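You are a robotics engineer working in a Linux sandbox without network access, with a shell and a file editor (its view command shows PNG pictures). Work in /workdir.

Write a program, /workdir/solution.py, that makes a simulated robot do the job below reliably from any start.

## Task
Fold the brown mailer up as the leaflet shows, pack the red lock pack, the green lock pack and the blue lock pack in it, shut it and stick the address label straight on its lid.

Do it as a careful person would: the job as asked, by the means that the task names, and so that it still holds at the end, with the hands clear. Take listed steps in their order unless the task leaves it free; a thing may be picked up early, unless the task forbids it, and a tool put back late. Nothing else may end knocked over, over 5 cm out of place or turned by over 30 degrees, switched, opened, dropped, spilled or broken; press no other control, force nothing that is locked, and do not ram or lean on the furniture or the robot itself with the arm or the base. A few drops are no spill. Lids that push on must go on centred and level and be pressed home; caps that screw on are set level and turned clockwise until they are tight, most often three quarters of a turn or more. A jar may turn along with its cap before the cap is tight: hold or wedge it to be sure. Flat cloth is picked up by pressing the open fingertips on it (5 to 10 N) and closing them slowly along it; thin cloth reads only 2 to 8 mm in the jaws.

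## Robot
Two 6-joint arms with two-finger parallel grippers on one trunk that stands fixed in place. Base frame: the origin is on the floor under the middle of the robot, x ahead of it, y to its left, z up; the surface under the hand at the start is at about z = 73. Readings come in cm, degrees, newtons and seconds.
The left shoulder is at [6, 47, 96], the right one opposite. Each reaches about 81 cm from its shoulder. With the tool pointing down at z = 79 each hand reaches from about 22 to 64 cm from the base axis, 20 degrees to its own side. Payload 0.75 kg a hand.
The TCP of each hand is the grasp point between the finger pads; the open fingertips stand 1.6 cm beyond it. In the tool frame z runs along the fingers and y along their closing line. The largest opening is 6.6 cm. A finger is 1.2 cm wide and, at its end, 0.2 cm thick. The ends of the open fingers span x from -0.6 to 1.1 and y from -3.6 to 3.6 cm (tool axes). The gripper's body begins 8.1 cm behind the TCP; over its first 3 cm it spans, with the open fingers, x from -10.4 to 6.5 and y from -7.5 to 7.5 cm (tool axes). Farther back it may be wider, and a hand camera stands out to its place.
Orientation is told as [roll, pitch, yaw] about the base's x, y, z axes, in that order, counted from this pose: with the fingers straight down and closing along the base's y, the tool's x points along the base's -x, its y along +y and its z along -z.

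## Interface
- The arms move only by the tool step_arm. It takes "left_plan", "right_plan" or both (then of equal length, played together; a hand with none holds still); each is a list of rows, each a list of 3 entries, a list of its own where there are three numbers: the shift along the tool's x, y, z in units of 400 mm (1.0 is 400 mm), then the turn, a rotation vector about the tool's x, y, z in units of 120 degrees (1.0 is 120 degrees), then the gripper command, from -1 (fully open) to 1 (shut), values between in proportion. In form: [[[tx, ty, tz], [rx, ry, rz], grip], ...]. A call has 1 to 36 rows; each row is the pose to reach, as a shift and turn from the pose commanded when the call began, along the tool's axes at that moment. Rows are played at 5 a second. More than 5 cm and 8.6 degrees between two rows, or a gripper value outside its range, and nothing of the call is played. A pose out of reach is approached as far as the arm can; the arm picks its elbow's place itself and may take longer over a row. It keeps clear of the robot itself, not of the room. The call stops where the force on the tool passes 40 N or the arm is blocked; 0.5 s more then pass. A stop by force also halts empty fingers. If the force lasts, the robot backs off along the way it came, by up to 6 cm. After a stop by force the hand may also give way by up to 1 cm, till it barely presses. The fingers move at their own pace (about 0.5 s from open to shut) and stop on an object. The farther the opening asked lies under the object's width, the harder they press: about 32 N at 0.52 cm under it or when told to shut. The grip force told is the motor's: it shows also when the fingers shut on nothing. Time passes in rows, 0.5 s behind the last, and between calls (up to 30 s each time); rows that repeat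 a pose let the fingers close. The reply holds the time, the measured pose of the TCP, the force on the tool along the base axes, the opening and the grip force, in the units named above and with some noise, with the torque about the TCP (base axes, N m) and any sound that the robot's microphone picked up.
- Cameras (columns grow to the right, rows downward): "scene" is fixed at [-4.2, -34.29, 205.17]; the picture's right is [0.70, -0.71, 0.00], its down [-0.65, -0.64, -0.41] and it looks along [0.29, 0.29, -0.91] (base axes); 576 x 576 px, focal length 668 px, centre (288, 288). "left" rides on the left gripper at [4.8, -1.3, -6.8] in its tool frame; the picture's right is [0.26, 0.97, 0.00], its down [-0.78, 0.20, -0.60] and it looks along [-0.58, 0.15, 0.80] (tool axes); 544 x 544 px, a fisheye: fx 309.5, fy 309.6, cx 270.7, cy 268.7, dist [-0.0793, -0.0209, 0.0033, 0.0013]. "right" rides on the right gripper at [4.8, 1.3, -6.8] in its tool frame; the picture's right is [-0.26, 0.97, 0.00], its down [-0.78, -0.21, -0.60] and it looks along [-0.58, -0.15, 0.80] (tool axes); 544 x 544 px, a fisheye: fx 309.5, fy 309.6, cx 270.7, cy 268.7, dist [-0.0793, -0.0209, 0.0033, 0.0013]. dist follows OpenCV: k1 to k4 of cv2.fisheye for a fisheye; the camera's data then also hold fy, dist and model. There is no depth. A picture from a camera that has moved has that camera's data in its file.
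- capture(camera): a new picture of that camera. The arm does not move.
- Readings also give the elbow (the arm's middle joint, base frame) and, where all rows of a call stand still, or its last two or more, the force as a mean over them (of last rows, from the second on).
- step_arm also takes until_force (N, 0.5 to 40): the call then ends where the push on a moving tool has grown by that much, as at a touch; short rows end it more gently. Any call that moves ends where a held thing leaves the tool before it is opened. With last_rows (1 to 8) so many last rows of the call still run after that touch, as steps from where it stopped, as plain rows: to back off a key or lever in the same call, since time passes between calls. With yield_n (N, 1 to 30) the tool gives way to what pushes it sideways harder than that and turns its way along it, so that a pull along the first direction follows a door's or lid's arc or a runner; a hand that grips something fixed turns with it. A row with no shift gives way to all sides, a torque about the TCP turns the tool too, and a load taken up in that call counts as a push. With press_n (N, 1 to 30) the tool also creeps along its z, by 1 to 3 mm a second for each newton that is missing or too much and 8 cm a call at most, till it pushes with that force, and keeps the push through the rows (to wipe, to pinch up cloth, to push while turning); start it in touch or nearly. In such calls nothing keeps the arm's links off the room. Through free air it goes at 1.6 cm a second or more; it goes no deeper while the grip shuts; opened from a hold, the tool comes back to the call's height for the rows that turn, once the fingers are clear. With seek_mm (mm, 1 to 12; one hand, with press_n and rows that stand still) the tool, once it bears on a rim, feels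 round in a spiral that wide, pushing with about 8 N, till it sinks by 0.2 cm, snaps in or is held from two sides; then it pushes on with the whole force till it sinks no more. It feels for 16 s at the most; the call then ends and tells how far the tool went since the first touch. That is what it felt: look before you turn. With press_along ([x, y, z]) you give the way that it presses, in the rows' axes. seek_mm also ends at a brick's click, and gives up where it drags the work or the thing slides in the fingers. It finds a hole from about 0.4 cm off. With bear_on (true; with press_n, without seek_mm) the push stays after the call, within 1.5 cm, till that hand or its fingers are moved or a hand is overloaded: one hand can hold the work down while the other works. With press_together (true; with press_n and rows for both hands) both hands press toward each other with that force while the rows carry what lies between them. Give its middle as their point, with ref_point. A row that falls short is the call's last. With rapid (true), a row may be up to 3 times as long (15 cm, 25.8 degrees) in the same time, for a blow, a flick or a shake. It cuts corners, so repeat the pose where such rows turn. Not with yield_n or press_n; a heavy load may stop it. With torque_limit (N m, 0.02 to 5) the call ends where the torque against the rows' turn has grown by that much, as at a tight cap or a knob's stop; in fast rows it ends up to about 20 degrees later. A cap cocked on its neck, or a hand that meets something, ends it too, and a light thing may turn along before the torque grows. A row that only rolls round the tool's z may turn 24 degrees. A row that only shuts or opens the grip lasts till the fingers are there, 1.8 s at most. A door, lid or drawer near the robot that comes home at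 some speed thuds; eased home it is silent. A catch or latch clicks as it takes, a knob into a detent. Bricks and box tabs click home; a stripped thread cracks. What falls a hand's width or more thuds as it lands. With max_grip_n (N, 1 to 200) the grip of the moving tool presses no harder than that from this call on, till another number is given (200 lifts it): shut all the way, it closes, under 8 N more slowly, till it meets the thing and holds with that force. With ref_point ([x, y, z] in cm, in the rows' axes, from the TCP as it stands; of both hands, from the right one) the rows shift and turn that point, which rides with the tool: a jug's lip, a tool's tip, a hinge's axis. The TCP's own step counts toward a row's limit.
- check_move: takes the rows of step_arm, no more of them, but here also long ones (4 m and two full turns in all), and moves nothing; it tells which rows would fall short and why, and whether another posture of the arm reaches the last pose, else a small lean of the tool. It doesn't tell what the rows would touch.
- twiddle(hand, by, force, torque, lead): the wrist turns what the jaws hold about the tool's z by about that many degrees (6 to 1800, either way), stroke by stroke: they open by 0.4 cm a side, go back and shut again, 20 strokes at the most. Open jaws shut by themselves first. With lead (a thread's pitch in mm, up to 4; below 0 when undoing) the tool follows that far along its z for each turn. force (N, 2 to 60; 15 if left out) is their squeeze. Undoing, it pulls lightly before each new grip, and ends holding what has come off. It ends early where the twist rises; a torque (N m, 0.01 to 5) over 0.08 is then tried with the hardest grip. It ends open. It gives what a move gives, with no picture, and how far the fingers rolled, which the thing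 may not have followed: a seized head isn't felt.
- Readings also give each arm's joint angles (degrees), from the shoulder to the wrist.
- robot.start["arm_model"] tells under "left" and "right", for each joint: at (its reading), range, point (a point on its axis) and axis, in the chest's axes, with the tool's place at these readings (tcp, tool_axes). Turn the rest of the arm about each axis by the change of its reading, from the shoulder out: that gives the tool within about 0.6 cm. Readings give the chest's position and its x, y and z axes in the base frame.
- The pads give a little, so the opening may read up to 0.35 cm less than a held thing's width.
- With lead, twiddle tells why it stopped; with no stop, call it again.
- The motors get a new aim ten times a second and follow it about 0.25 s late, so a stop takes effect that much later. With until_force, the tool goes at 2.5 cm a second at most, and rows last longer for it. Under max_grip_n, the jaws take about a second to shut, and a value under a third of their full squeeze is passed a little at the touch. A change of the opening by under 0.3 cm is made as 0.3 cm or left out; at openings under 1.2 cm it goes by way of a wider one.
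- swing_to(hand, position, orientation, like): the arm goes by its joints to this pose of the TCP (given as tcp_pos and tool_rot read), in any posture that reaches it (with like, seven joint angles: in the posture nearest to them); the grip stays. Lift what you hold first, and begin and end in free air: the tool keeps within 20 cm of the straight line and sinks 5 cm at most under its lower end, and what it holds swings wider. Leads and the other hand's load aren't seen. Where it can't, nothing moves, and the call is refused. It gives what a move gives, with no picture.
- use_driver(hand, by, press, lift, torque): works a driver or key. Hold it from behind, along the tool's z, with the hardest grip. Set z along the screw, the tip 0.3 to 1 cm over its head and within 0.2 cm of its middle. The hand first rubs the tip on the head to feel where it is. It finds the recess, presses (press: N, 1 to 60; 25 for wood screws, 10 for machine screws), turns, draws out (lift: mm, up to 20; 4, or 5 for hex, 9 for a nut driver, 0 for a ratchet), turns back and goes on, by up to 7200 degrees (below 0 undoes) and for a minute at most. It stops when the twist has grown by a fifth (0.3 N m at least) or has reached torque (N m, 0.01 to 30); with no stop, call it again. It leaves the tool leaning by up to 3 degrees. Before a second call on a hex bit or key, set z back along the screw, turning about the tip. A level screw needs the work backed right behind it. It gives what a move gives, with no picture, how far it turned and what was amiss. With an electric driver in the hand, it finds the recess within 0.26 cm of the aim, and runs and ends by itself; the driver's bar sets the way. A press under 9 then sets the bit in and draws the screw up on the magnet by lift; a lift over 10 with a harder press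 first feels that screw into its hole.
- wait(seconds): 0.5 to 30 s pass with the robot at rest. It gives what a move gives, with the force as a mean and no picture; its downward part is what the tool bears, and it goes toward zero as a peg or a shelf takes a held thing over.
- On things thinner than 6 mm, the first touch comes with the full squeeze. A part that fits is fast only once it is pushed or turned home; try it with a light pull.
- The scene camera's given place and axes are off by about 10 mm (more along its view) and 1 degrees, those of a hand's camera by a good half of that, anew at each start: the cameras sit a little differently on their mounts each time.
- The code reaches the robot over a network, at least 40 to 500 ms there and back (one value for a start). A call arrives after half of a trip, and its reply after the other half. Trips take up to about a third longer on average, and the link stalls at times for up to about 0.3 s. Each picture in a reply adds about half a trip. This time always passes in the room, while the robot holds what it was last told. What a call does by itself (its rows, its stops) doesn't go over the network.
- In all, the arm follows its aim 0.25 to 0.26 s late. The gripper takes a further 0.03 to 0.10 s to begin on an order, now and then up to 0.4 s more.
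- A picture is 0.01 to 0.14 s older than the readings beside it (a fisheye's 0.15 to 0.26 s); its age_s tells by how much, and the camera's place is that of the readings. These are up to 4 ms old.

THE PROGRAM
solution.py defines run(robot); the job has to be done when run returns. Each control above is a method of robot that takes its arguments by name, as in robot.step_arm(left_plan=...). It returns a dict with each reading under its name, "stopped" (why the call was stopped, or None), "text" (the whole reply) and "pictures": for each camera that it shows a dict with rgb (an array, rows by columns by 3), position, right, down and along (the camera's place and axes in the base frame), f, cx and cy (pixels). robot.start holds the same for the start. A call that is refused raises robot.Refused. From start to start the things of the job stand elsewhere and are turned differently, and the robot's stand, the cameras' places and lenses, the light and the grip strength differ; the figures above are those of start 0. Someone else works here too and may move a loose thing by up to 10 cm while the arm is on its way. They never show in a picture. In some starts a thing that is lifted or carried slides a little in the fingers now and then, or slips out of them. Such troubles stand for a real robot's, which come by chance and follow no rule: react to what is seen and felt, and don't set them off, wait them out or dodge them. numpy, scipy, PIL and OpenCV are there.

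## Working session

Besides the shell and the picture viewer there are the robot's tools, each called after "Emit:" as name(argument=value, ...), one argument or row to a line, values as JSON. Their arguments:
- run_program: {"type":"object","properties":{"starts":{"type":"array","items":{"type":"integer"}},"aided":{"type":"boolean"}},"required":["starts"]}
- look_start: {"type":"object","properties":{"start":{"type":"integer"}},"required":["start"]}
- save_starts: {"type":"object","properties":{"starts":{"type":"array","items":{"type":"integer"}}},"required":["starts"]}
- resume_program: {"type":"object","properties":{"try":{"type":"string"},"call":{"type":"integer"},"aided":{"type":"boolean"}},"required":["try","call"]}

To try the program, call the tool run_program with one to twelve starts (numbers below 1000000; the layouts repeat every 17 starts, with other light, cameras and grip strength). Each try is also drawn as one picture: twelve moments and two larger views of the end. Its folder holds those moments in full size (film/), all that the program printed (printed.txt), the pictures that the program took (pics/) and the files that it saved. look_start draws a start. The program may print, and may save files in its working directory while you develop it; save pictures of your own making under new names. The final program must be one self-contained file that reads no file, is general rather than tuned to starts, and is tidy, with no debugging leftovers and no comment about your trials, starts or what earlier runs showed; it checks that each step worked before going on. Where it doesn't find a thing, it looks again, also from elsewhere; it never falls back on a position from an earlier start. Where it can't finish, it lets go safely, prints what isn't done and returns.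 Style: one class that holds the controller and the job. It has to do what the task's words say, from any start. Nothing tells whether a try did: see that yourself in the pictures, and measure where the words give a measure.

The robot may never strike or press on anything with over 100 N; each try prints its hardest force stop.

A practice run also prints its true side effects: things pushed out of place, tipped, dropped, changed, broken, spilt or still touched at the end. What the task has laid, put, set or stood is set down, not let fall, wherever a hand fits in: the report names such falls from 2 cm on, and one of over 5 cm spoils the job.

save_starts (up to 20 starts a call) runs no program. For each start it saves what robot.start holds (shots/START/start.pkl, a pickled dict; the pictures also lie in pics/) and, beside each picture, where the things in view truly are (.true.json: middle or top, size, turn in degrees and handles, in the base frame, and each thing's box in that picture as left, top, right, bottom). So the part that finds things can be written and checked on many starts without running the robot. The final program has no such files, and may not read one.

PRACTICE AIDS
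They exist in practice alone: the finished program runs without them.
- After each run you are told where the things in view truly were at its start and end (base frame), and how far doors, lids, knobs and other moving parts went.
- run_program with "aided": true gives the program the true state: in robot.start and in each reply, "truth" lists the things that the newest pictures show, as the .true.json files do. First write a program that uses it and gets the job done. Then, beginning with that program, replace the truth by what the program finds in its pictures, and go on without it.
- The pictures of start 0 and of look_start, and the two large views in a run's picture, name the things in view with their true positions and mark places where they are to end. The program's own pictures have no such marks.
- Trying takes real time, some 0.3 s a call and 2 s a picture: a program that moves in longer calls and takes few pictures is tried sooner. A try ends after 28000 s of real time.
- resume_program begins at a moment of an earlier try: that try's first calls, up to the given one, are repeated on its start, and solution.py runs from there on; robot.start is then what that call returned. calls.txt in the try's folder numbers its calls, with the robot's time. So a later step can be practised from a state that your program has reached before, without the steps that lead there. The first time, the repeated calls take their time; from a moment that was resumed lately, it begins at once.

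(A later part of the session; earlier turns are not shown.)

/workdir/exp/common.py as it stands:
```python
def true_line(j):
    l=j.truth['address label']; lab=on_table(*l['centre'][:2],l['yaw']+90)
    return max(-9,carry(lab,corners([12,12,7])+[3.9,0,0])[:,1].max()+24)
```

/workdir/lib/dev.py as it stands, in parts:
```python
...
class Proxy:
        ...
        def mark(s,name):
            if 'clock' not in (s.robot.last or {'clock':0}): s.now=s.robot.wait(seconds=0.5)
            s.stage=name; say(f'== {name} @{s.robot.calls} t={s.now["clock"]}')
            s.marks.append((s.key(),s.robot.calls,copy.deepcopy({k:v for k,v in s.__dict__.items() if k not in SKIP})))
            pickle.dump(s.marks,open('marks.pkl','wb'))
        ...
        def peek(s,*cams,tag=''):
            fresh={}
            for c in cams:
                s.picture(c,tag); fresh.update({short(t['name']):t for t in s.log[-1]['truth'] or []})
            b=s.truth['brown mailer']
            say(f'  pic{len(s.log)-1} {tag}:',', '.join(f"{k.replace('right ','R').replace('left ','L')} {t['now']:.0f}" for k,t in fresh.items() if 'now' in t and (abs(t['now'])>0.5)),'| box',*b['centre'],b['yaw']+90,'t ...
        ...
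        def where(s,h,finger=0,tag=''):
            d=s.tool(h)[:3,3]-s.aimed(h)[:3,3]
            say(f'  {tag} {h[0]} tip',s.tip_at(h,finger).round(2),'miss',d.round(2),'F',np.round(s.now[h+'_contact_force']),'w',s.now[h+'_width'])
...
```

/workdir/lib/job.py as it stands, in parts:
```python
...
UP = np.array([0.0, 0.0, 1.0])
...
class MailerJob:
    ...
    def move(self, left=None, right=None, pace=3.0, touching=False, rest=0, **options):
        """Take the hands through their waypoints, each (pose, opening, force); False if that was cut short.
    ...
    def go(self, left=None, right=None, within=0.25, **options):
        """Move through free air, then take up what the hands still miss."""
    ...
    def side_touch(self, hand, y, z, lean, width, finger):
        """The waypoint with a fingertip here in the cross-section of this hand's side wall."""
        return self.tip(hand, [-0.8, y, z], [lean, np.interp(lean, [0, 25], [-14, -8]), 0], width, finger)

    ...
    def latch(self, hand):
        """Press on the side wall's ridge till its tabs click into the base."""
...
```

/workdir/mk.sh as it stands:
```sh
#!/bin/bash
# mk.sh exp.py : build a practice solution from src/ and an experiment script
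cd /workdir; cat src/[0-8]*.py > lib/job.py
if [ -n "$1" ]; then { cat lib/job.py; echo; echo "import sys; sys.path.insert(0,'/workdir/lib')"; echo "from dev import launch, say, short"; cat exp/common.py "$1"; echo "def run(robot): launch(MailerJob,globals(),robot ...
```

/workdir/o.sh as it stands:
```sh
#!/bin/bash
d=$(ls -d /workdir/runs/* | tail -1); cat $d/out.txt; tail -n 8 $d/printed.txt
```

```bash
cd /workdir && ./o.sh; python3 lib/view.py - "range(len(L))" 3 480
```

```text
resumed 0.02 069_start4 right ears
  [16.8  3.5] r tip [-0.69 17.03  3.18] miss [ 0.12 -0.23 -0.3 ] F [ 0. -1. -9.] w 6.6
  [14.3  6.6] r tip [-0.33 14.84  6.27] miss [ 0.48 -0.47 -0.31] F [ 0. -3. -7.] w 6.6
  [6.9 6.7] r tip [-0.02  7.29  6.91] miss [ 0.77 -0.37  0.2 ] F [ -5. -12.   7.] w 6.6
  [6.7 6.7] r tip [-0.6   6.73  7.14] miss [ 0.19 -0.04  0.44] F [ 7. 11. -1.] w 0.41
  [5.8 6.7] r tip [-0.67  5.74  6.76] miss [0.13 0.05 0.06] F [ -8. -16.   3.] w 0.44
  [5.6 6.7] r tip [-0.74  5.49  6.89] miss [0.06 0.12 0.2 ] F [ 8. 19. -1.] w 6.6
  [5.3 4.8] r tip [-0.71  5.17  4.87] miss [0.1  0.12 0.07] F [ -7. -12.   2.] w 4.62
  [7.3 1.3] r tip [-0.73  6.94  1.66] miss [0.08 0.29 0.35] F [2. 5. 5.] w 2.72
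  [9.  1.6] r tip [-0.48  9.03  1.88] miss [ 0.32 -0.08  0.28] F [ 7. 13. -3.] w 0.85
True
== rolled R @345 t=756.0
   r tip [0.5  9.17 7.41] miss [ 0.01 -0.16 -0.19] F [ 7. 10. -4.] w 5.54
  pic1 : Louter 90, Linner 99, Rtop 69, Ltop 82, Rinner 109, Router 90, Rback ear 90, Rfront ear 90, front 90, back 87, lid -32, Lwing 8, Lfront ear 90 | box 35.7 8.3 73.3 1.0 tilt 0
   r tip [3.49 8.98 6.67] miss [0.12 0.01 0.16] F [1. 1. 9.] w 5.54
   r tip [-2.25  9.    6.66] miss [0.12 0.01 0.16] F [1. 1. 9.] w 5.54
  pic2 : Lfront ear 90, Rtop 70, Louter 90, Linner 99, Ltop 81, Rinner 109, Router 90, Rback ear 90, Rfront ear 90, front 90 | box 35.7 8.4 73.2 1.0 tilt 1
   r tip [3.47 9.02 6.62] miss [ 0.12 -0.02  0.13] F [-3. -6. 14.] w 5.51
   r tip [-2.24  9.03  6.64] miss [ 0.12 -0.02  0.13] F [-3. -6. 14.] w 5.51
  pic3 : Lfront ear 90, Rtop 70, Louter 90, Linner 99, Ltop 81, Rinner 109, Router 90, Rback ear 90, Rfront ear 90, front 90 | box 35.7 8.4 73.2 1.0 tilt 1
   r tip [3.5  9.03 6.61] miss [ 0.14 -0.03  0.12] F [ 6.  6. 24.] w 5.54
   r tip [-2.24  9.03  6.63] miss [ 0.14 -0.03  0.12] F [ 6.  6. 24.] w 5.54
  pic4 : Lfront ear 90, Rtop 70, Louter 90, Linner 99, Ltop 81, Rinner 108, Router 90, Rback ear 90, Rfront ear 90, front 90 | box 35.7 8.4 73.2 1.0 tilt 1
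   r tip [3.51 9.04 6.62] miss [ 0.15 -0.04  0.12] F [ 7.  7. 32.] w 5.54
   r tip [-2.23  9.04  6.63] miss [ 0.15 -0.04  0.12] F [ 7.  7. 32.] w 5.54
  pic5 : Lfront ear 90, Rtop 70, Louter 90, Linner 99, Ltop 81, Rinner 108, Router 90, Rback ear 90, Rfront ear 90, front 90 | box 35.7 8.4 73.2 1.0 tilt 1
== p @359 t=772.7
end @359 t=772.7
```

View /workdir/tmp/a.png

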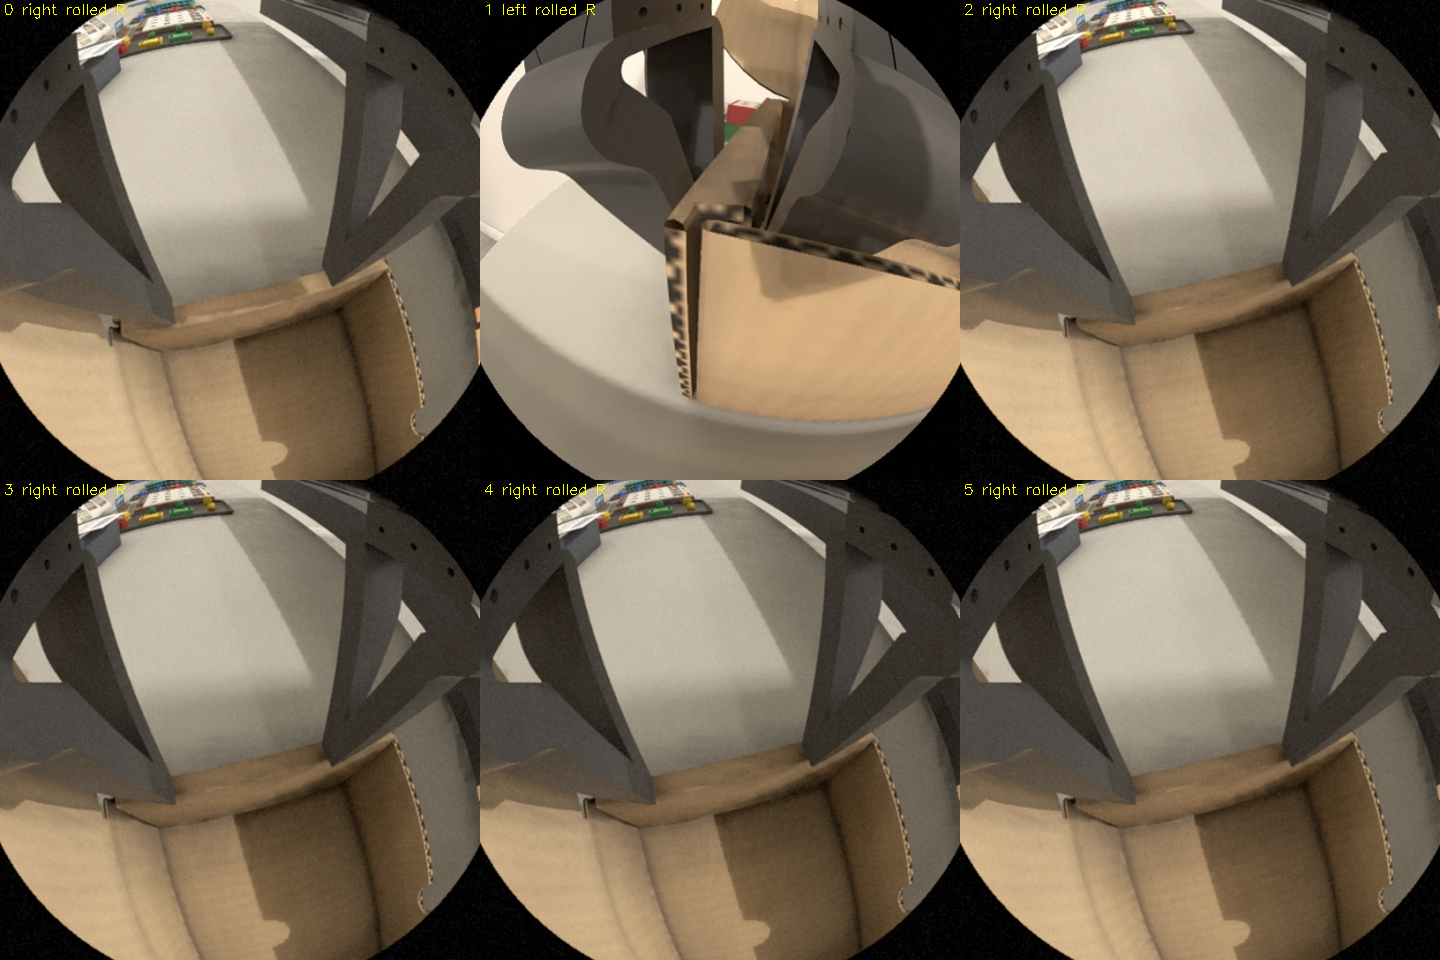

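```bash
cd /workdir && cat > exp/e38.py <<'E'
def script(j):
    h='right'
    def S(z,w): return j.side_touch(h,9,z,0,w,0)
    j.go(**{h:[S(10,3.5),S(7.5,3.5)]}); j.move(**{h:S(2.4,3.5)},pace=1.5)
    j.move(**{h:S(2.4,0)},touching=True,rest=5,max_grip_n=7); j.where(h); j.peek(h)
    for z in (1.9,1.4,0.9):
        p,w,f=S(z,0)
        j.move(**{h:(p,w,-8*UP)},pace=0.4,touching=True,rest=1); j.where(h); say(j.now[h+'_grasp_force']); j.peek(h)
    j.move(**{h:[S(z,3.5) for z in (0.9,0.9,0.9,10)]},touching=True,max_grip_n=200); j.peek(h)
    say(j.latch(h)); j.peek(h); j.mark('boxed')
E
./mk.sh exp/e38.py
```

```text
(no output)
```

Emit:
resume_program(
  try="070_start4",
  call=345,
  aided=true,
)

```text
start 4: the program ran to its end; ended at 783 s after 19 calls; force stops 0; side effects: order box left side is still touched; order box left inner is still touched; picture: runs/071_start4/film.png
truly, at the start (base frame, cm): brown mailer middle [28.7, -3.6, 73.1], turned -103.0 degrees; red lock pack middle [26.3, 26.7, 74.0], turned -96.0 degrees; brown mailer inside top [29.1, -3.6, 73.3], turned -103.0 degrees; green lock pack middle [37.5, 25.1, 74.0], turned 89.0 degrees; blue lock pack middle [45.9, 14.7, 74.0], turned -88.0 degrees; address label middle [49.5, -35.0, 80.5], turned -111.0 degrees; brown mailer left inner wall middle [33.1, 15.4, 73.1], turned to 0.0 degrees (shut 90.0, open 0.0); brown mailer left wall top middle [32.3, 12.0, 73.1], turned to 0.0 degrees (shut 90.0, open 0.0); brown mailer left back ear middle [40.0, 5.7, 73.1], turned to 0.0 degrees (shut 90.0, open 0.0); brown mailer left outer wall middle [31.5, 8.6, 73.1], turned to -0.0 degrees (shut 90.0, open 0.0); brown mailer right back ear middle [34.7, -16.9,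 73.1], turned to 0.0 degrees (shut 90.0, open 0.0); brown mailer left lid wing middle [48.6, 2.6, 73.1], turned to 0.0 degrees (shut 90.0, open 0.0); brown mailer right outer wall middle [25.8, -15.7, 73.1], turned to -0.0 degrees (shut 90.0, open 0.0); brown mailer right wall top middle [25.0, -19.1, 73.1], turned to 0.0 degrees (shut 90.0, open 0.0); brown mailer back wall middle [37.5, -5.6, 73.1], turned to -0.0 degrees (shut 90.0, open 0.0); brown mailer right inner wall middle [24.3, -22.5, 73.1], turned to 0.0 degrees (shut 90.0, open 0.0)
truly, at the end (base frame, cm): brown mailer middle [35.6, 8.2, 73.3], turned -90.0 degrees; red lock pack middle [55.7, 18.9, 76.0], turned 180.0 degrees; brown mailer inside top [36.0, 8.2, 73.4], turned -90.0 degrees; green lock pack middle [55.7, 19.8, 74.0], turned -179.0 degrees; address label middle [49.5, -35.0, 80.5], turned -111.0 degrees; brown mailer left front ear middle [32.2, 17.2, 76.3], turned to 89.5 degrees (shut 90.0, open 0.0); brown mailer left outer wall middle [35.5, 17.6, 76.5], turned to 89.7 degrees (shut 90.0, open 0.0); brown mailer left inner wall middle [35.5, 16.9, 76.6], turned to 99.3 degrees (shut 90.0, open 0.0); brown mailer left wall top middle [35.5, 17.2, 79.7], turned to 81.1 degrees (shut 90.0, open 0.0); brown mailer right wall top middle [35.6, -0.8, 79.6], turned to 81.8 degrees (shut 90.0, open 0.0); brown mailer right lid wing middle [44.8, -2.3, 84.4], turned to 0.0 degrees (shut 90.0, open 0.0); brown mailer front wall middle [29.7, 8.2, 76.4], turned to 90.4 degrees (shut 90.0, open 0.0); brown mailer right inner wall middle [35.6, -0.4, 76.5], turned to 97.4 degrees (shut 90.0, open 0.0); brown mailer right outer wall middle [35.6, -1.1, 76.4], turned to 89.6 degrees (shut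 90.0, open 0.0); brown mailer right back ear middle [38.9, -0.8, 76.3], turned to 89.5 degrees (shut 90.0, open 0.0); brown mailer back wall middle [41.5, 8.3, 76.4], turned to 89.0 degrees (shut 90.0, open 0.0)
truly, parts that move: brown mailer left inner wall turns from 90 (shut) to 0 (open) degrees: 0 at the start, 0 to 99.3 on the way, 99.3 at the end; brown mailer left wall top turns from 90 (shut) to 0 (open) degrees: 0 at the start, 0 to 83 on the way, 81.1 at the end; brown mailer left back ear turns from 90 (shut) to 0 (open) degrees: 0 at the start, 0 to 89.8 on the way, 89.5 at the end; brown mailer left outer wall turns from 90 (shut) to 0 (open) degrees: -0 at the start, -0 to 90.3 on the way, 89.7 at the end; brown mailer right back ear turns from 90 (shut) to 0 (open) degrees: 0 at the start, 0 to 90.1 on the way, 89.5 at the end; brown mailer left lid wing turns from 90 (shut) to 0 (open) degrees: 0 at the start, 0 to 8.2 on the way, 8.2 at the end; brown mailer right outer wall turns from 90 (shut) to 0 (open) degrees: -0 at the start, -0 to 90.4 on the way, 89.6 at the end; brown mailer right wall top turns from 90 (shut) to 0 (open) degrees: 0 at the start, 0 to 98.5 on the way, 81.8 at the end
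```

```bash
cd /workdir && ./o.sh
```

```text
resumed 0.03 070_start4 rolled R
   r tip [-0.87  9.13  1.91] miss [-0.06 -0.12 -0.49] F [2. 2. 2.] w 0.92
  pic0 : Lfront ear 90, Rinner 110, Router 90, Rfront ear 90, Louter 90, Linner 99, Rtop 71, Ltop 82, Rback ear 90, Lback ear 90, front 90 | box 35.7 8.4 73.3 1.0 tilt 0
   !352 [764.8] heard: click, click
   r tip [-0.98  9.19  1.63] miss [-0.17 -0.18 -0.27] F [-4. -9. 12.] w 0.92
7.2
  pic1 : Lfront ear 90, Rinner 100, Router 90, Rfront ear 90, Louter 90, Linner 99, Rtop 80, Ltop 81, Rback ear 90, Lback ear 90, front 90 | box 35.7 8.4 73.2 1.0 tilt 1
   r tip [-0.96  9.2   1.16] miss [-0.16 -0.19 -0.24] F [ 2.  3. 11.] w 0.92
6.8
  pic2 : Lfront ear 90, Router 90, Rinner 100, Rfront ear 90, Louter 90, Linner 99, Rtop 81, Ltop 81, Rback ear 90, Lback ear 90, front 90 | box 35.7 8.4 73.2 1.0 tilt 1
   r tip [-0.93  9.17  0.87] miss [-0.13 -0.16 -0.03] F [-1. -2. 12.] w 0.92
6.8
  pic3 : Lfront ear 90, Router 90, Rinner 100, Rfront ear 90, Louter 90, Linner 99, Ltop 81, Rtop 81, Rback ear 90, Lback ear 90, front 90 | box 35.7 8.4 73.2 1.0 tilt 1
  pic4 : Lfront ear 90, Louter 90, Linner 99, Ltop 82, Rtop 81, Lback ear 90, Rinner 99, Router 90, Rfront ear 90, Rback ear 90, front 90 | box 35.6 8.4 73.3 1.0 tilt 0
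False
  pic5 : Lfront ear 90, Louter 90, Linner 99, Ltop 81, Lback ear 90, Rtop 82, front 90, Rinner 97, Router 90, Rback ear 90 | box 35.6 8.3 73.3 0.0 tilt 0
== boxed @364 t=782.9
end @364 t=782.9
```

View /workdir/tmp/leaf.png

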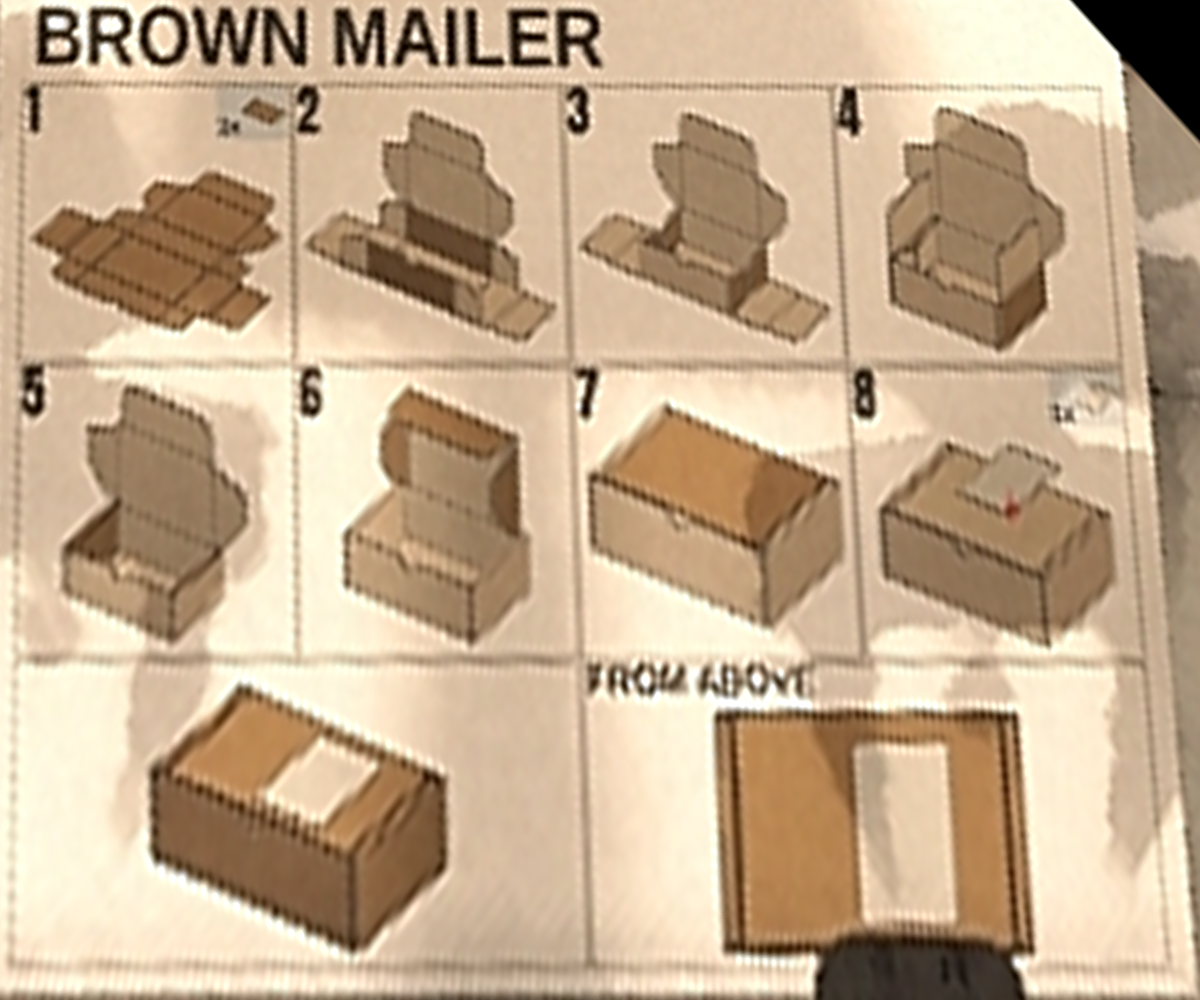

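```bash
cd /workdir && cat src/25_things.py src/40_packs.py exp/e18.py
```

```text
    # ------------------------------------------------------------------ packs and label in pictures

    @staticmethod
    def paint(view, colour):
        """Where the picture shows a pack's colour."""
        warm, red = view['warm'], view['red']
        mask = {'red': (red > 0.7) & (warm > 0.7), 'green': (red < -0.4) & (warm - red > 0.1),
                'blue': (warm < -0.55) & (warm - red < -0.25)}[colour]
        mask = (mask & (view['hidden'] < 0.5) & (view['light'] > 2.6)).astype(np.uint8)
        return cv2.morphologyEx(mask, cv2.MORPH_OPEN, np.ones((2, 2), np.uint8), anchor=(0, 0)) & mask

    def on_level(self, view, pixels, height):
        """The points that these pixels show, if they lie this high over the table."""
        eye, rays = view['pose'][:3, 3], self.rays(view, pixels)
        return eye + rays * ((TABLE + height - eye[2]) / np.minimum(rays[..., 2:], -1e-3))

    def see_pack(self, view, colour, level=0.0):
        """A pack's pose from its outline and how well that is seen, or None."""
        pixels = np.argwhere(self.paint(view, colour))[:, ::-1]
        spots = self.on_level(view, pixels, level + 1.5)
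        near = (spots[:, 0] > 14) & (spots[:, 0] < 72) & (spots[:, 1] > -28) & (spots[:, 1] < 44)
        pixels, spots, found = pixels[near], spots[near], []
        while len(pixels) > 40 and len(found) < 3:
            part = np.linalg.norm(spots - np.median(spots[np.linalg.norm(spots - spots[0], axis=1) < 9], 0), axis=1) < 7
            part[0] = True
            if part.sum() > 40:
                found.append(self.fit_pack(view, pixels[part], spots[part].mean(0), level))
            pixels, spots = pixels[~part], spots[~part]
        return max((sight for sight in found if sight[1] > 0), key=lambda sight: sight[1], default=None)

    def fit_pack(self, view, pixels, middle, level):
        def filled(points):
            hull = cv2.convexHull(np.round(points * 8).astype(np.int32))
            return cv2.fillConvexPoly(np.zeros(view['hidden'].shape, np.uint8), hull, 1, shift=3)

        def pose(x):
            return frame(turn([0, 0, x[2]]), [x[0], x[1], TABLE + level])

        def outline(x):
            return self.project(view, carry(pose(x), corners(PACK)))

        seen, clear = filled(pixels), view['hidden'] < 0.5
        rim = np.argwhere(seen > cv2.erode(seen, np.ones((3, 3), np.uint8)))[::2, ::-1]
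        free = self.sample(cv2.dilate(view['hidden'], np.ones((7, 7), np.uint8)), rim) < 0.5

        def misses(x):
            miss = outside(outline(x), rim)
            return np.r_[np.where(free, miss, np.maximum(miss, 0)), 0.3 * (x[:2] - middle[:2])]

        x = min((least_squares(misses, [*middle[:2], yaw], loss='soft_l1', x_scale=[1, 1, 15], max_nfev=20)
                 for yaw in (0, 60, 120)), key=lambda fit: fit.cost).x
        model = filled(outline(x))
        overlap = (seen & model)[clear].sum() / max(1, (seen | model)[clear].sum())
        shown = model[clear].sum() / max(1, model.sum())
        return pose(x), (overlap > 0.78 and shown > 0.5) * overlap * shown ** 3 * np.sqrt(model.sum())

    def see_packs(self, views, colours=COLOURS):
        """Note the best sighting of each pack in these views; gives the colours that were seen."""
        seen = []
        for colour in colours:
            sights = [sight for sight in (self.see_pack(view, colour) for view in views) if sight]
            if sights:
                self.packs[colour] = max(sights, key=lambda sight: sight[1])[0]
                seen.append(colour)
        return seen

    # ------------------------------------------------------------------ handling the packs

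    def pack_grasp(self, pack, yaw, pitch, height=0.0, width=OPEN):
        return self.tip('left', [0, 0, 0.7 + height], [0, pitch, yaw], width, place=pack)

    def choose_grasp(self, pack, goals):
        """The grasp (yaw, pitch) and the first of the goals that the left hand reaches with it."""
        def cost(place, yaw, pitch):
            pose = self.pack_grasp(place, yaw, pitch)[0]
            x, y, z = carry(pose, np.concatenate(self.hand_blocks(OPEN))).T
            leaflet = np.minimum(x - 60 - 0.3 * (z - TABLE), min(27, place[1, 3]) - y).max()
            return self.strain('left', pose) + 0.3 * max(0, leaflet)

        grasps = [(yaw, pitch) for pitch in (0, 12, -12, 25, -25, 35, -35) for yaw in (0, 180)]
        costs = {grasp: cost(pack, *grasp) + abs(grasp[1]) / 200 for grasp in grasps}
        options = []
        for goal in goals:
            for grasp in sorted(grasps, key=costs.get)[:6]:
                options.append((costs[grasp] + cost(goal, *grasp), grasp, goal))
                if options[-1][0] < 0.3:
                    return options[-1][1:]
        return min(options, key=lambda option: option[0])[1:]

    def pick(self, colour, goals):
        """Take up a pack so that it can be set on one of the goals; gives the grasp and that goal."""
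        for _ in range(3):
            grasp, goal = self.choose_grasp(self.packs[colour], goals)
            before = self.packs[colour]
            self.move(left=self.pack_grasp(before, *grasp, 8), pace=4.0, rest=2)
            sight = self.see_pack(self.picture('left'), colour, before[2, 3] - TABLE)
            if sight is None:
                self.find_packs([colour])
                continue
            pack = sight[0] if sight[0][:3, 0] @ before[:3, 0] > 0 else sight[0] @ frame(turn([0, 0, 180]))
            self.packs[colour] = pack
            if np.max(np.divide(apart(pack, before), [2, 15])) > 1:
                continue
            self.go(left=self.pack_grasp(pack, *grasp, 2.2))
            self.move(left=self.pack_grasp(pack, *grasp), pace=1.5)
            self.grip('left', 3.5)
            held = abs(self.now['left_width'] - PACK[1]) < 0.6
            if held and self.move(left=self.pack_grasp(pack, *grasp, 3, 3.5), touching=True):
                return grasp, goal
            self.grip('left', OPEN)
            self.rise('left', 6)
        raise Failed(f'the {colour} pack could not be picked up')

    def set_down(self, colour, grasp, goal, width=OPEN):
        """Lower the held pack on its goal and let go."""
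        done = (self.go(left=self.pack_grasp(goal, *grasp, 2.6, 3.5))
                and self.move(left=self.pack_grasp(goal, *grasp, -0.1, 3.5), pace=1.0, touching=True))
        self.grip('left', width)
        self.packs[colour] = goal
        self.rise('left', 7)
        return done

    def find_packs(self, colours=COLOURS):
        """Look over the table with the left hand till these packs have been seen."""
        missing = list(colours)
        for point, angles in (([38, 20, 20], [0, 10, 0]), ([50, 18, 18], [0, 15, 0]), ([30, 24, 16], [0, 0, 0]),
                              ([44, 24, 20], [10, -3, 70]), ([36, 4, 24], [10, 10, 0])):
            self.move(left=self.tip('left', point, angles, OPEN, place=FLOOR), pace=4.0, rest=2)
            seen = self.see_packs([self.picture('left')], missing)
            missing = [colour for colour in missing if colour not in seen]
            if not missing:
                return
        raise Failed(f'the {missing[0]} pack was not found')

    def clearance(self, place, zones, colour):
        """The gap between a pack at this place and the zones, and that between its grasp and the other packs."""
        rim = carry(place, [[x, y, 0] for x in np.linspace(-3.6, 3.6, 5) for y in (-2.4, 0, 2.4)])
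        wide = np.r_[rim, carry(place, [[x, y, 0] for x in (-1.2, 1.2) for y in (-4.0, 4.0)])]
        others = [carry(pack, corners(PACK + [0, 1.5, 0])) for name, pack in self.packs.items() if name != colour]
        return (min(outside(zone, rim).min() for zone in zones),
                min(outside(other, wide).min() for other in others))

    def parking_spots(self, colour, zones):
        """Places for a pack outside the zones, the farthest into the table's far left corner first."""
        spots = []
        for yaw in (0, 90):
            depth = PACK[yaw // 90] / 2
            for x in np.arange(59.5 - depth, 24, -1.0):
                for y in np.arange(self.leftmost, -5, -1.0):
                    spot = on_table(x, y, yaw)
                    if min(self.clearance(spot, zones, colour)) > 0.2:
                        spots.append(spot)
        spots.sort(key=lambda spot: -spot[1, 3] - 0.5 * spot[0, 3])
        piles = [frame(None, PACK[2] * UP) @ pack for name, pack in self.packs.items()
                 if name != colour and self.clearance(pack, zones, name)[0] > -0.5 and not self.covered(name)]
        return [spot @ frame(turn([0, 0, yaw])) for spot in spots[:8] or piles for yaw in (0, 180)]

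    def covered(self, colour):
        """Whether another pack lies on this one."""
        gaps = [pack[:3, 3] - self.packs[colour][:3, 3] for pack in self.packs.values()]
        return any(gap[2] > 1 and np.hypot(*gap[:2]) < 5 for gap in gaps)

    def make_room(self, zones):
        """Carry the packs that lie in these zones to free places."""
        for _ in range(8):
            crowding = [colour for colour in COLOURS if self.clearance(self.packs[colour], zones, colour)[0] < -0.5]
            if not crowding:
                return
            colour = max(crowding, key=lambda name: self.packs[name][0, 3])
            spots = self.parking_spots(colour, zones)
            if not spots:
                raise Failed(f'there is no room to put the {colour} pack aside')
            if not self.set_down(colour, *self.pick(colour, spots)):
                self.find_packs([colour])
        raise Failed('the packs could not be put aside')

    @staticmethod
    def work_zones(line):
        """What the blank and the hands sweep while it is folded with its middle on this y."""
        return [np.array([[x, y] for x in xs for y in (-40, line + reach)])
                for xs, reach in (((10, 51.5), 24.5), ((22, 50.5), 33), ((10, 58), 9))]
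def script(j):
    V=j.calibrate(); say(j.see_packs([v for v in V if v['hand']=='left'])); j.mark('cal')
    j.leftmost=max(p[1,3] for p in j.packs.values()); j.line=min(1,j.leftmost-19.5); say('line',j.line)
    j.find_packs(); j.make_room(j.work_zones(j.line)); j.park(); j.look(); j.mark('room')
    j.bring(27.7,{h:(9,12) for h in SIDE}); j.mark('placed')
    j.open_wing(); j.mark('wing')
    j.swing_back_wall(72,((0.2,5),(0,0,-90))); j.look(loose={'back':15,'left wing':8,'lid':4}); j.peek('scene'); j.mark('half')
```

```bash
cd /workdir && cat src/20_vision.py
```

```text
    # ------------------------------------------------------------------ pictures

    @staticmethod
    def camera_pose(shot):
        axes = np.stack([shot['right'], shot['down'], shot['along']], 1)
        return frame(Rotation.from_matrix(axes).as_matrix(), shot['position'])

    def picture(self, hand):
        return self.develop(hand, self.robot.capture(camera=hand)['pictures'][hand])

    def develop(self, hand, shot):
        """A view: the picture, its camera's true pose, its colours and what the hands may hide."""
        joints = self.joints(hand, self.camera_pose(shot) @ inverse(self.mount[hand]))
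        view = dict(hand=hand, joints=joints, lens=np.array(shot['dist']), rgb=shot['rgb'],
                    focus=np.array([shot['f'], shot['fy']]), centre=np.array([shot['cx'], shot['cy']]))
        self.place_camera(view)
        smooth = np.log(gaussian_filter(shot['rgb'].astype(np.float32), (0.8, 0.8, 0)) + 4)
        view['light'] = smooth.mean(-1)
        view['hidden'] = self.hidden_by_hands(view)
        tint = np.stack([smooth[..., 0] - smooth[..., 2], smooth[..., 0] - smooth[..., 1]], -1)
        if hand not in self.grey:
            self.grey[hand] = self.table_tint(view, tint)
        warm, red = np.moveaxis(tint - self.grey[hand], -1, 0)
        view['warm'], view['red'] = warm, red
        view['card'] = (np.clip((warm - 0.08) / 0.24, 0, 1) * np.clip((0.62 * warm + 0.14 - red) / 0.08, 0, 1)
                        * np.clip((view['light'] - 2.9) / 0.3, 0, 1))
        return view

    def place_camera(self, view):
        hand = view['hand']
        view['pose'] = self.forward(hand, view['joints'] + self.offset[hand]) @ self.mount[hand] @ self.mount_error[hand]

    def table_tint(self, view, tint):
        """The colour cast of this camera, from the greyer part of what lies on the table."""
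        spots = np.array([[x, y, TABLE] for x in range(20, 60) for y in range(-30, 30)])
        pixels = self.project(view, spots)
        clear = (self.sample(view['hidden'], pixels, 1) < 0.5) & (self.sample(view['light'], pixels) > 4.2)
        tints = np.stack([self.sample(tint[..., k], pixels[clear]) for k in range(2)], 1)
        return np.median(tints[tints[:, 0] < np.percentile(tints[:, 0], 10) + 0.15], axis=0)

    @staticmethod
    def project(view, points, pose=None):
        seen = carry(inverse(view['pose'] if pose is None else pose), points)
        radius = np.hypot(seen[..., 0], seen[..., 1]) + 1e-9
        angle = np.arctan2(radius, seen[..., 2])
        near = np.minimum(angle, 1.3)
        bent = near * np.polyval(np.r_[view['lens'][::-1], 1], near * near) + angle - near
        return view['centre'] + view['focus'] * seen[..., :2] * (bent / radius)[..., None]

    @staticmethod
    def rays(view, pixels):
        """Directions in the base frame along which these pixels look."""
        flat = (np.asarray(pixels, float) - view['centre']) / view['focus']
        bent = np.linalg.norm(flat, axis=-1, keepdims=True) + 1e-9
        angles = np.linspace(0, 1.3, 200)
        angle = np.interp(bent, angles * np.polyval(np.r_[view['lens'][::-1], 1], angles ** 2), angles)
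        return np.concatenate([flat / bent * np.sin(angle), np.cos(angle)], -1) @ view['pose'][:3, :3].T

    @staticmethod
    def sample(image, pixels, beyond=0.0):
        return map_coordinates(image, [pixels[..., 1], pixels[..., 0]], order=1, cval=beyond)

    @staticmethod
    def hand_blocks(width, body=True):
        """The corners of the convex blocks that make up a hand, in its tool frame."""
        def block(*levels):
            return np.array([[x, y, z] for xs, ys, z in levels for x in xs for y in ys])

        blocks = []
        for s in (1, -1):
            tip = ((-0.3, 0.8), s * (width / 2 + np.array([0, 0.2])), 1.6)
            root = ((-2.7, 2.7), s * (width / 2 + np.array([0.4, 2.8])), -5.3)
            slide = ((-2.7, 2.7), s * (width / 2 + np.array([-1.0, 3.6])), -7.8)
            blocks += [block(tip, root), block(root, slide)]
        if body:
            blocks += [block(((-2.5, 2), (-7.6, 7.6), -7.8), ((-2.5, 2), (-7.6, 7.6), -10.6)),
                       block(((2, 6.6), (-3, 3), -6.8), ((2, 6.6), (-3, 3), -10.5)),
                       block(((-11.8, -2), (-2.4, 2.4), -9.2), ((-11.8, -2), (-2.4, 2.4), -14.3)),
                       block(((-3.5, 3.5), (-3.5, 3.5), -10.6), ((-3.5, 3.5), (-3.5, 3.5), -24))]
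        return blocks

    def hidden_by_hands(self, view):
        """A mask of what the hands or the robot's platform may cover, and of the picture's dark rim."""
        hand, mask = view['hand'], np.zeros(view['rgb'].shape[:2], np.uint8)
        own = view['pose'] @ inverse(self.mount[hand] @ self.mount_error[hand])
        blocks = [carry(own, block) for block in self.hand_blocks(self.now[hand + '_width'], body=False)]
        blocks += [carry(self.tool(OTHER[hand]), block) for block in self.hand_blocks(self.now[OTHER[hand] + '_width'])]
        blocks += [np.array([[x, y + dy, z] for x in (8, 18) for dy in (0, 10) for z in (77.5, 83.7)])
                   for y in range(-50, 50, 10)]
        shares = np.linspace(0, 1, 7)[:, None, None, None]
        for block in blocks:
            points = (block[:, None] * shares + block[None] * (1 - shares)).reshape(-1, 3)
            ahead = unit(carry(inverse(view['pose']), points))[:, 2] > 0.25
            if ahead.sum() > 2:
                cv2.fillConvexPoly(mask, cv2.convexHull(self.project(view, points[ahead]).astype(np.int32)), 1)
        rows, columns = np.indices(mask.shape)
        mask[np.hypot(columns - view['centre'][0], rows - view['centre'][1]) > 292] = 1
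        return cv2.dilate(mask, np.ones((13, 13), np.uint8)).astype(np.float32)

    # ------------------------------------------------------------------ the mailer in pictures

    def prepare_blank(self):
        """A map of which panel lies where on the flat blank, and sample points along all outlines."""
        self.panel_map = np.full((1280, 1280), -1, np.int16)
        rim = []
        for index, (_, _, _, outline) in enumerate(PANELS.values()):
            outline = np.array(outline, float)
            cv2.fillPoly(self.panel_map, [np.round((outline[:, ::-1] + 32) * 20).astype(np.int32)], index)
            for a, b in zip(outline, np.roll(outline, -1, 0)):
                length = np.linalg.norm(b - a)
                if length > 1.2:
                    rim += [[index, *(a + (b - a) * share / length), CARD / 2, *(b - a) / length, 0]
                            for share in np.linspace(0.4, length - 0.4, int(length / 0.55))]
        rim = np.array(rim)
        self.rings = [np.array([[*np.add(a, np.subtract(b, a) * share), CARD / 2] for a, b in zip(outline, outline[1:] + outline[:1])
                                for share in (0, 0.25, 0.5, 0.75)]) for *_, outline in PANELS.values()]
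        self.rim_panel, self.rim_point, self.rim_along = rim[:, 0].astype(int), rim[:, 1:4], rim[:, 4:]

    @staticmethod
    def panel_poses(box, fold):
        """For each panel, the pose that takes the flat blank's coordinates to where it is."""
        poses = {'base': box}
        for name, (parent, crease, (x, y), _) in list(PANELS.items())[1:]:
            pivot, cross = np.array([x * crease, y * crease, CARD / 2]), np.array([[0, 0, -x], [0, 0, -y], [x, y, 0]])
            rotation = np.eye(3) + sin(fold[name]) * cross + (1 - cos(fold[name])) * cross @ cross
            poses[name] = poses[parent] @ frame(rotation, pivot - rotation @ pivot)
        return np.array(list(poses.values()))

    def first_hit(self, poses, eye, directions):
        """For each ray, the index of the nearest panel that it meets (-1 for none) and how far off that is."""
        hit, depth = np.full(len(directions), -1), np.full(len(directions), np.inf)
        for index, pose in enumerate(poses):
            start, along = (eye - pose[:3, 3]) @ pose[:3, :3], directions @ pose[:3, :3]
            reach = (CARD / 2 - start[2]) / (along[:, 2] + 1e-9)
            cells = np.clip((start[:2] + reach[:, None] * along[:, :2] + 32) * 20 + 0.5, 0, 1279).astype(int)
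            met = (self.panel_map[cells[:, 0], cells[:, 1]] == index) & (reach > 0) & (reach < depth)
            hit[met], depth[met] = index, reach[met]
        return hit, depth

    @staticmethod
    def placed(poses, panels, points):
        return np.einsum('nij,nj->ni', poses[panels, :3, :3], points) + poses[panels, :3, 3]

    def contour(self, view, poses):
        """The card's visible edges: panel, point on the blank, pixel, outward normal, and whether free of card behind."""
        eye, panels = view['pose'][:3, 3], self.rim_panel
        points = self.placed(poses, panels, self.rim_point)
        along = np.einsum('nij,nj->ni', poses[panels, :3, :3], self.rim_along)
        sight = unit(points - eye)
        across = unit(np.cross(along, sight))
        (one, near), (two, far) = (self.first_hit(poses, eye, unit(sight + s * 0.013 * across)) for s in (1, -1))
        flip = one == panels
        across[flip] *= -1
        beyond, gap = np.where(flip, two, one), np.where(flip, far, near) - np.linalg.norm(points - eye, axis=1)
        normals = poses[:, :3, 2]
        flush = (beyond >= 0) & (np.abs((normals[panels] * normals[beyond]).sum(1)) > 0.93) & (np.abs(gap) < 1.0)
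        keep = ((one == panels) != (two == panels)) & ~flush & (gap > -0.8)
        flat = self.rim_point + np.sign((normals[panels] * across).sum(1))[:, None] * [0, 0, CARD / 2]
        points = self.placed(poses, panels, flat)
        pixels = self.project(view, points)
        tangent = unit(self.project(view, points + 0.05 * along) - pixels)
        normal = tangent[:, ::-1] * [1, -1]
        normal *= np.sign(((self.project(view, points + 0.05 * across) - pixels) * normal).sum(1))[:, None]
        keep &= self.sample(view['hidden'], pixels, 1) < 0.5
        return panels[keep], flat[keep], pixels[keep], normal[keep], beyond[keep] < 0

    def match_edges(self, view, poses, reach):
        """Where the picture shows each predicted edge, searched along its normal."""
        panels, flat, pixels, normal, free = self.contour(view, poses)
        steps = np.arange(-reach - 4, reach + 4.1, 0.5)
        line = pixels[:, None] + steps[:, None] * normal[:, None]
        card, light = self.sample(view['card'], line), self.sample(view['light'], line)
        covered = self.sample(view['hidden'], line, 1) > 0.5
        outline = 0.5 * (card[:, :-16] - card[:, 16:]) * 0.5 + 0.4 * (card[:, 4:-12] - card[:, 12:-4])
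        outline += 0.35 * (card[:, 6:-10] - card[:, 10:-6])
        inner = np.minimum(np.abs(light[:, 6:-10] - light[:, 10:-6]) * 4, 1) * np.minimum(card[:, 2:-14], card[:, 14:-2])
        score = np.where(free[:, None], outline, inner) * ~covered[:, 8:-8]
        best = (score * (1 - 0.4 * (steps[8:-8] / reach) ** 2)).argmax(1)
        found = score[np.arange(len(best)), best] > np.where(free, 0.4, 0.25)
        return dict(panels=panels, flat=flat, normal=normal, free=free, found=found,
                    pixels=pixels + steps[8:-8][best][:, None] * normal)

    def track(self, views, box, fold, loose=None, box_spread=3.0, camera_spread=(0.3, 0.08), reaches=(16, 10, 6, 4, 3)):
        """Fit the box's place, the loose creases (name: spread) and a small error of each camera to the edges.

        Gives the box, the creases, the cameras' poses and the last matches, with how far off each is.
        """
        loose = loose or {}
        spread = np.r_[box_spread * np.array([1, 1, 4]), list(loose.values()),
                       np.tile(np.repeat(camera_spread, 3), len(views))]

        def unpack(x):
            x = x * spread
            angles = {**fold, **{name: fold[name] + change for name, change in zip(loose, x[3:])}}
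            errors = x[3 + len(loose):].reshape(-1, 6)
            cameras = [view['pose'] @ frame(turn(e[:3]), e[3:]) for view, e in zip(views, errors)]
            return box @ frame(turn([0, 0, x[2]]), [x[0], x[1], 0]), angles, cameras

        def misses(x):
            place, angles, cameras = unpack(x)
            poses = self.panel_poses(place, angles)
            return np.concatenate([((self.project(view, self.placed(poses, m['panels'], m['flat']), camera)
                                     - m['pixels']) * m['normal']).sum(1)
                                   for view, camera, m in zip(views, cameras, matches)])

        x = np.zeros(len(spread))
        for reach in reaches:
            place, angles, cameras = unpack(x)
            poses = self.panel_poses(place, angles)
            matches = [self.match_edges({**view, 'pose': camera}, poses, reach) for view, camera in zip(views, cameras)]
            edges = {key: np.concatenate([m[key] for m in matches]) for key in ('panels', 'free', 'found')}
            miss = misses(x)
            slope = np.stack([(misses(x + 1e-3 * step) - miss) * 1e3 for step in np.eye(len(x))], 1)
            scale, step = max(1.0, reach / 4), np.zeros(len(x))
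            for _ in range(8):
                weight = edges['found'] * np.where(edges['free'], 1, 0.4) / (1 + ((miss + slope @ step) / scale) ** 2)
                weighted = slope.T * weight / (3 * scale) ** 2
                step = -np.linalg.solve(weighted @ slope + np.eye(len(x)), weighted @ miss + x)
            x = x + step
        edges['miss'] = np.abs(misses(x))
        edges['good'] = edges['found'] & (edges['miss'] < 2)
        return (*unpack(x), edges)

    def search(self, views, fold, around, span, turns, grain):
        """The place of the box, within a span of a guess, that best covers the brown in the views."""
        poses, probes = self.panel_poses(around, fold), []
        for view in views:
            panels, flat, pixels, normal, free = self.contour({**view, 'hidden': 0 * view['hidden']}, poses)
            take = np.flatnonzero(free)[::max(1, free.sum() // 70)]
            points = self.placed(poses, panels[take], flat[take])
            depth = np.linalg.norm(points - view['pose'][:3, 3], axis=1, keepdims=True)
            outward = unit(self.rays(view, pixels[take] + 2 * normal[take]) - self.rays(view, pixels[take]))
            inside, outside = (carry(inverse(around), points + s * outward * (0.6 * grain + 0.01 * depth)) for s in (-1, 1))
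            evidence = np.where(view['hidden'] > 0.5, 0, 2 * view['card'] - 1)
            probes.append((view, gaussian_filter(evidence, 2), inside, outside))
        steps = np.arange(-span, span + 0.01, grain)
        shifts = np.array([[x, y, 0] for x in steps for y in steps])
        best, most = around, -np.inf
        for yaw in turns:
            turned, score = around @ frame(turn([0, 0, yaw])), 0
            for view, evidence, inside, outside in probes:
                card, clear = (self.sample(evidence, self.project(view, carry(turned, points) + shifts[:, None]))
                               for points in (inside, outside))
                score = score + (card + np.minimum(card, -clear)).sum(1)
            if score.max() > most:
                best, most = frame(None, shifts[score.argmax()]) @ turned, score.max()
        return best

    def cover(self, views, box, fold):
        """How many more brown pixels than others the mailer would cover in these views."""
        points = [carry(pose, ring) for pose, ring in zip(self.panel_poses(box, fold), self.rings)]
        ends, total = np.cumsum([len(ring) for ring in self.rings])[:-1], 0.0
        for view in views:
            mask = np.zeros(view['card'].shape, np.uint8)
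            for ring in np.split(np.round(self.project(view, np.concatenate(points)) * 4).astype(np.int32), ends):
                cv2.fillPoly(mask, [ring], 1, shift=2)
            total += ((2 * view['card'] - 1) * (1 - view['hidden']))[mask > 0].sum()
        return total

    def scan(self, views, box, fold, name):
        """The angle of a crease that suits the outline in the views best; in doubt, the nearest to the expected one."""
        angles = np.r_[fold[name], np.arange(-40, 126, 5.0)]
        covers = [self.cover(views, box, {**fold, name: angle}) - 4 * abs(angle - fold[name]) for angle in angles]
        return angles[np.argmax(covers)]

    # ------------------------------------------------------------------ calibration

    def calibrate(self):
        """Find the flat blank, and from views of it the joints' offsets and the cameras' seats."""
        stations = (([33, 17, 92], [0, 10, 0]), ([31, 14, 85], [0, 0, -45]), ([32, 13, 85], [32, 0, 0]),
                    ([33, 17, 85], [25, 0, 90]), ([31, 18, 85], [0, 0, 75]))
        views = []
        for point, angles in stations:
            self.move(**{hand: self.tip(hand, np.subtract(point, TABLE * UP), angles, OPEN, place=FLOOR)
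                         for hand in SIDE}, pace=4.0, rest=2)
            views += [self.picture(hand) for hand in SIDE]
        if not self.adjust(views):
            raise Failed('the flat mailer was not found')
        return views

    def adjust(self, views):
        self.box = self.search(views[:2], self.fold, on_table(28, 0, 5), 18, range(-48, 49, 6), 2.0)
        sightings = []
        for view in views:
            start = self.search([view], self.fold, self.box, 3, range(-9, 10, 3), 0.75)
            _, _, (camera,), edges = self.track([view], start, self.fold, box_spread=1e-3, camera_spread=(3, 1),
                                                reaches=(24, 20, 14, 9, 6, 4, 3))
            if edges['good'].sum() > max(40, 0.4 * len(edges['good'])):
                sightings.append((view, inverse(start) @ camera))
        spread = np.tile([1, 1, 1, 2.5, 1.5, 1.5, 0.5, 0.5, 0.5, 0.35, 0.35, 0.35], 2)

        def misses(x):
            self.box, found = on_table(*x[:3]), []
            for hand, values in zip(SIDE, x[3:].reshape(2, 12)):
                self.offset[hand], self.mount_error[hand] = values[:6], frame(turn(values[6:9]), values[9:])
            for view, seen in sightings:
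                self.place_camera(view)
                error = view['pose'] @ inverse(self.box @ seen)
                below = np.r_[view['pose'][:2, 3] + 6 * view['pose'][:2, 2], TABLE]
                found += [*(carry(error, below) - below) / 0.1, *turn_of(error[:3, :3]) / 0.4]
            return np.r_[found, x[3:] / spread]

        fit = least_squares(misses, np.r_[self.box[:2, 3], heading(self.box), np.zeros(24)], loss='soft_l1')
        errors = np.linalg.norm(misses(fit.x)[:-24].reshape(-1, 6), axis=1)
        return all(sum(view['hand'] == hand and error < 5 for (view, _), error in zip(sightings, errors)) >= 4
                   for hand in SIDE)
```

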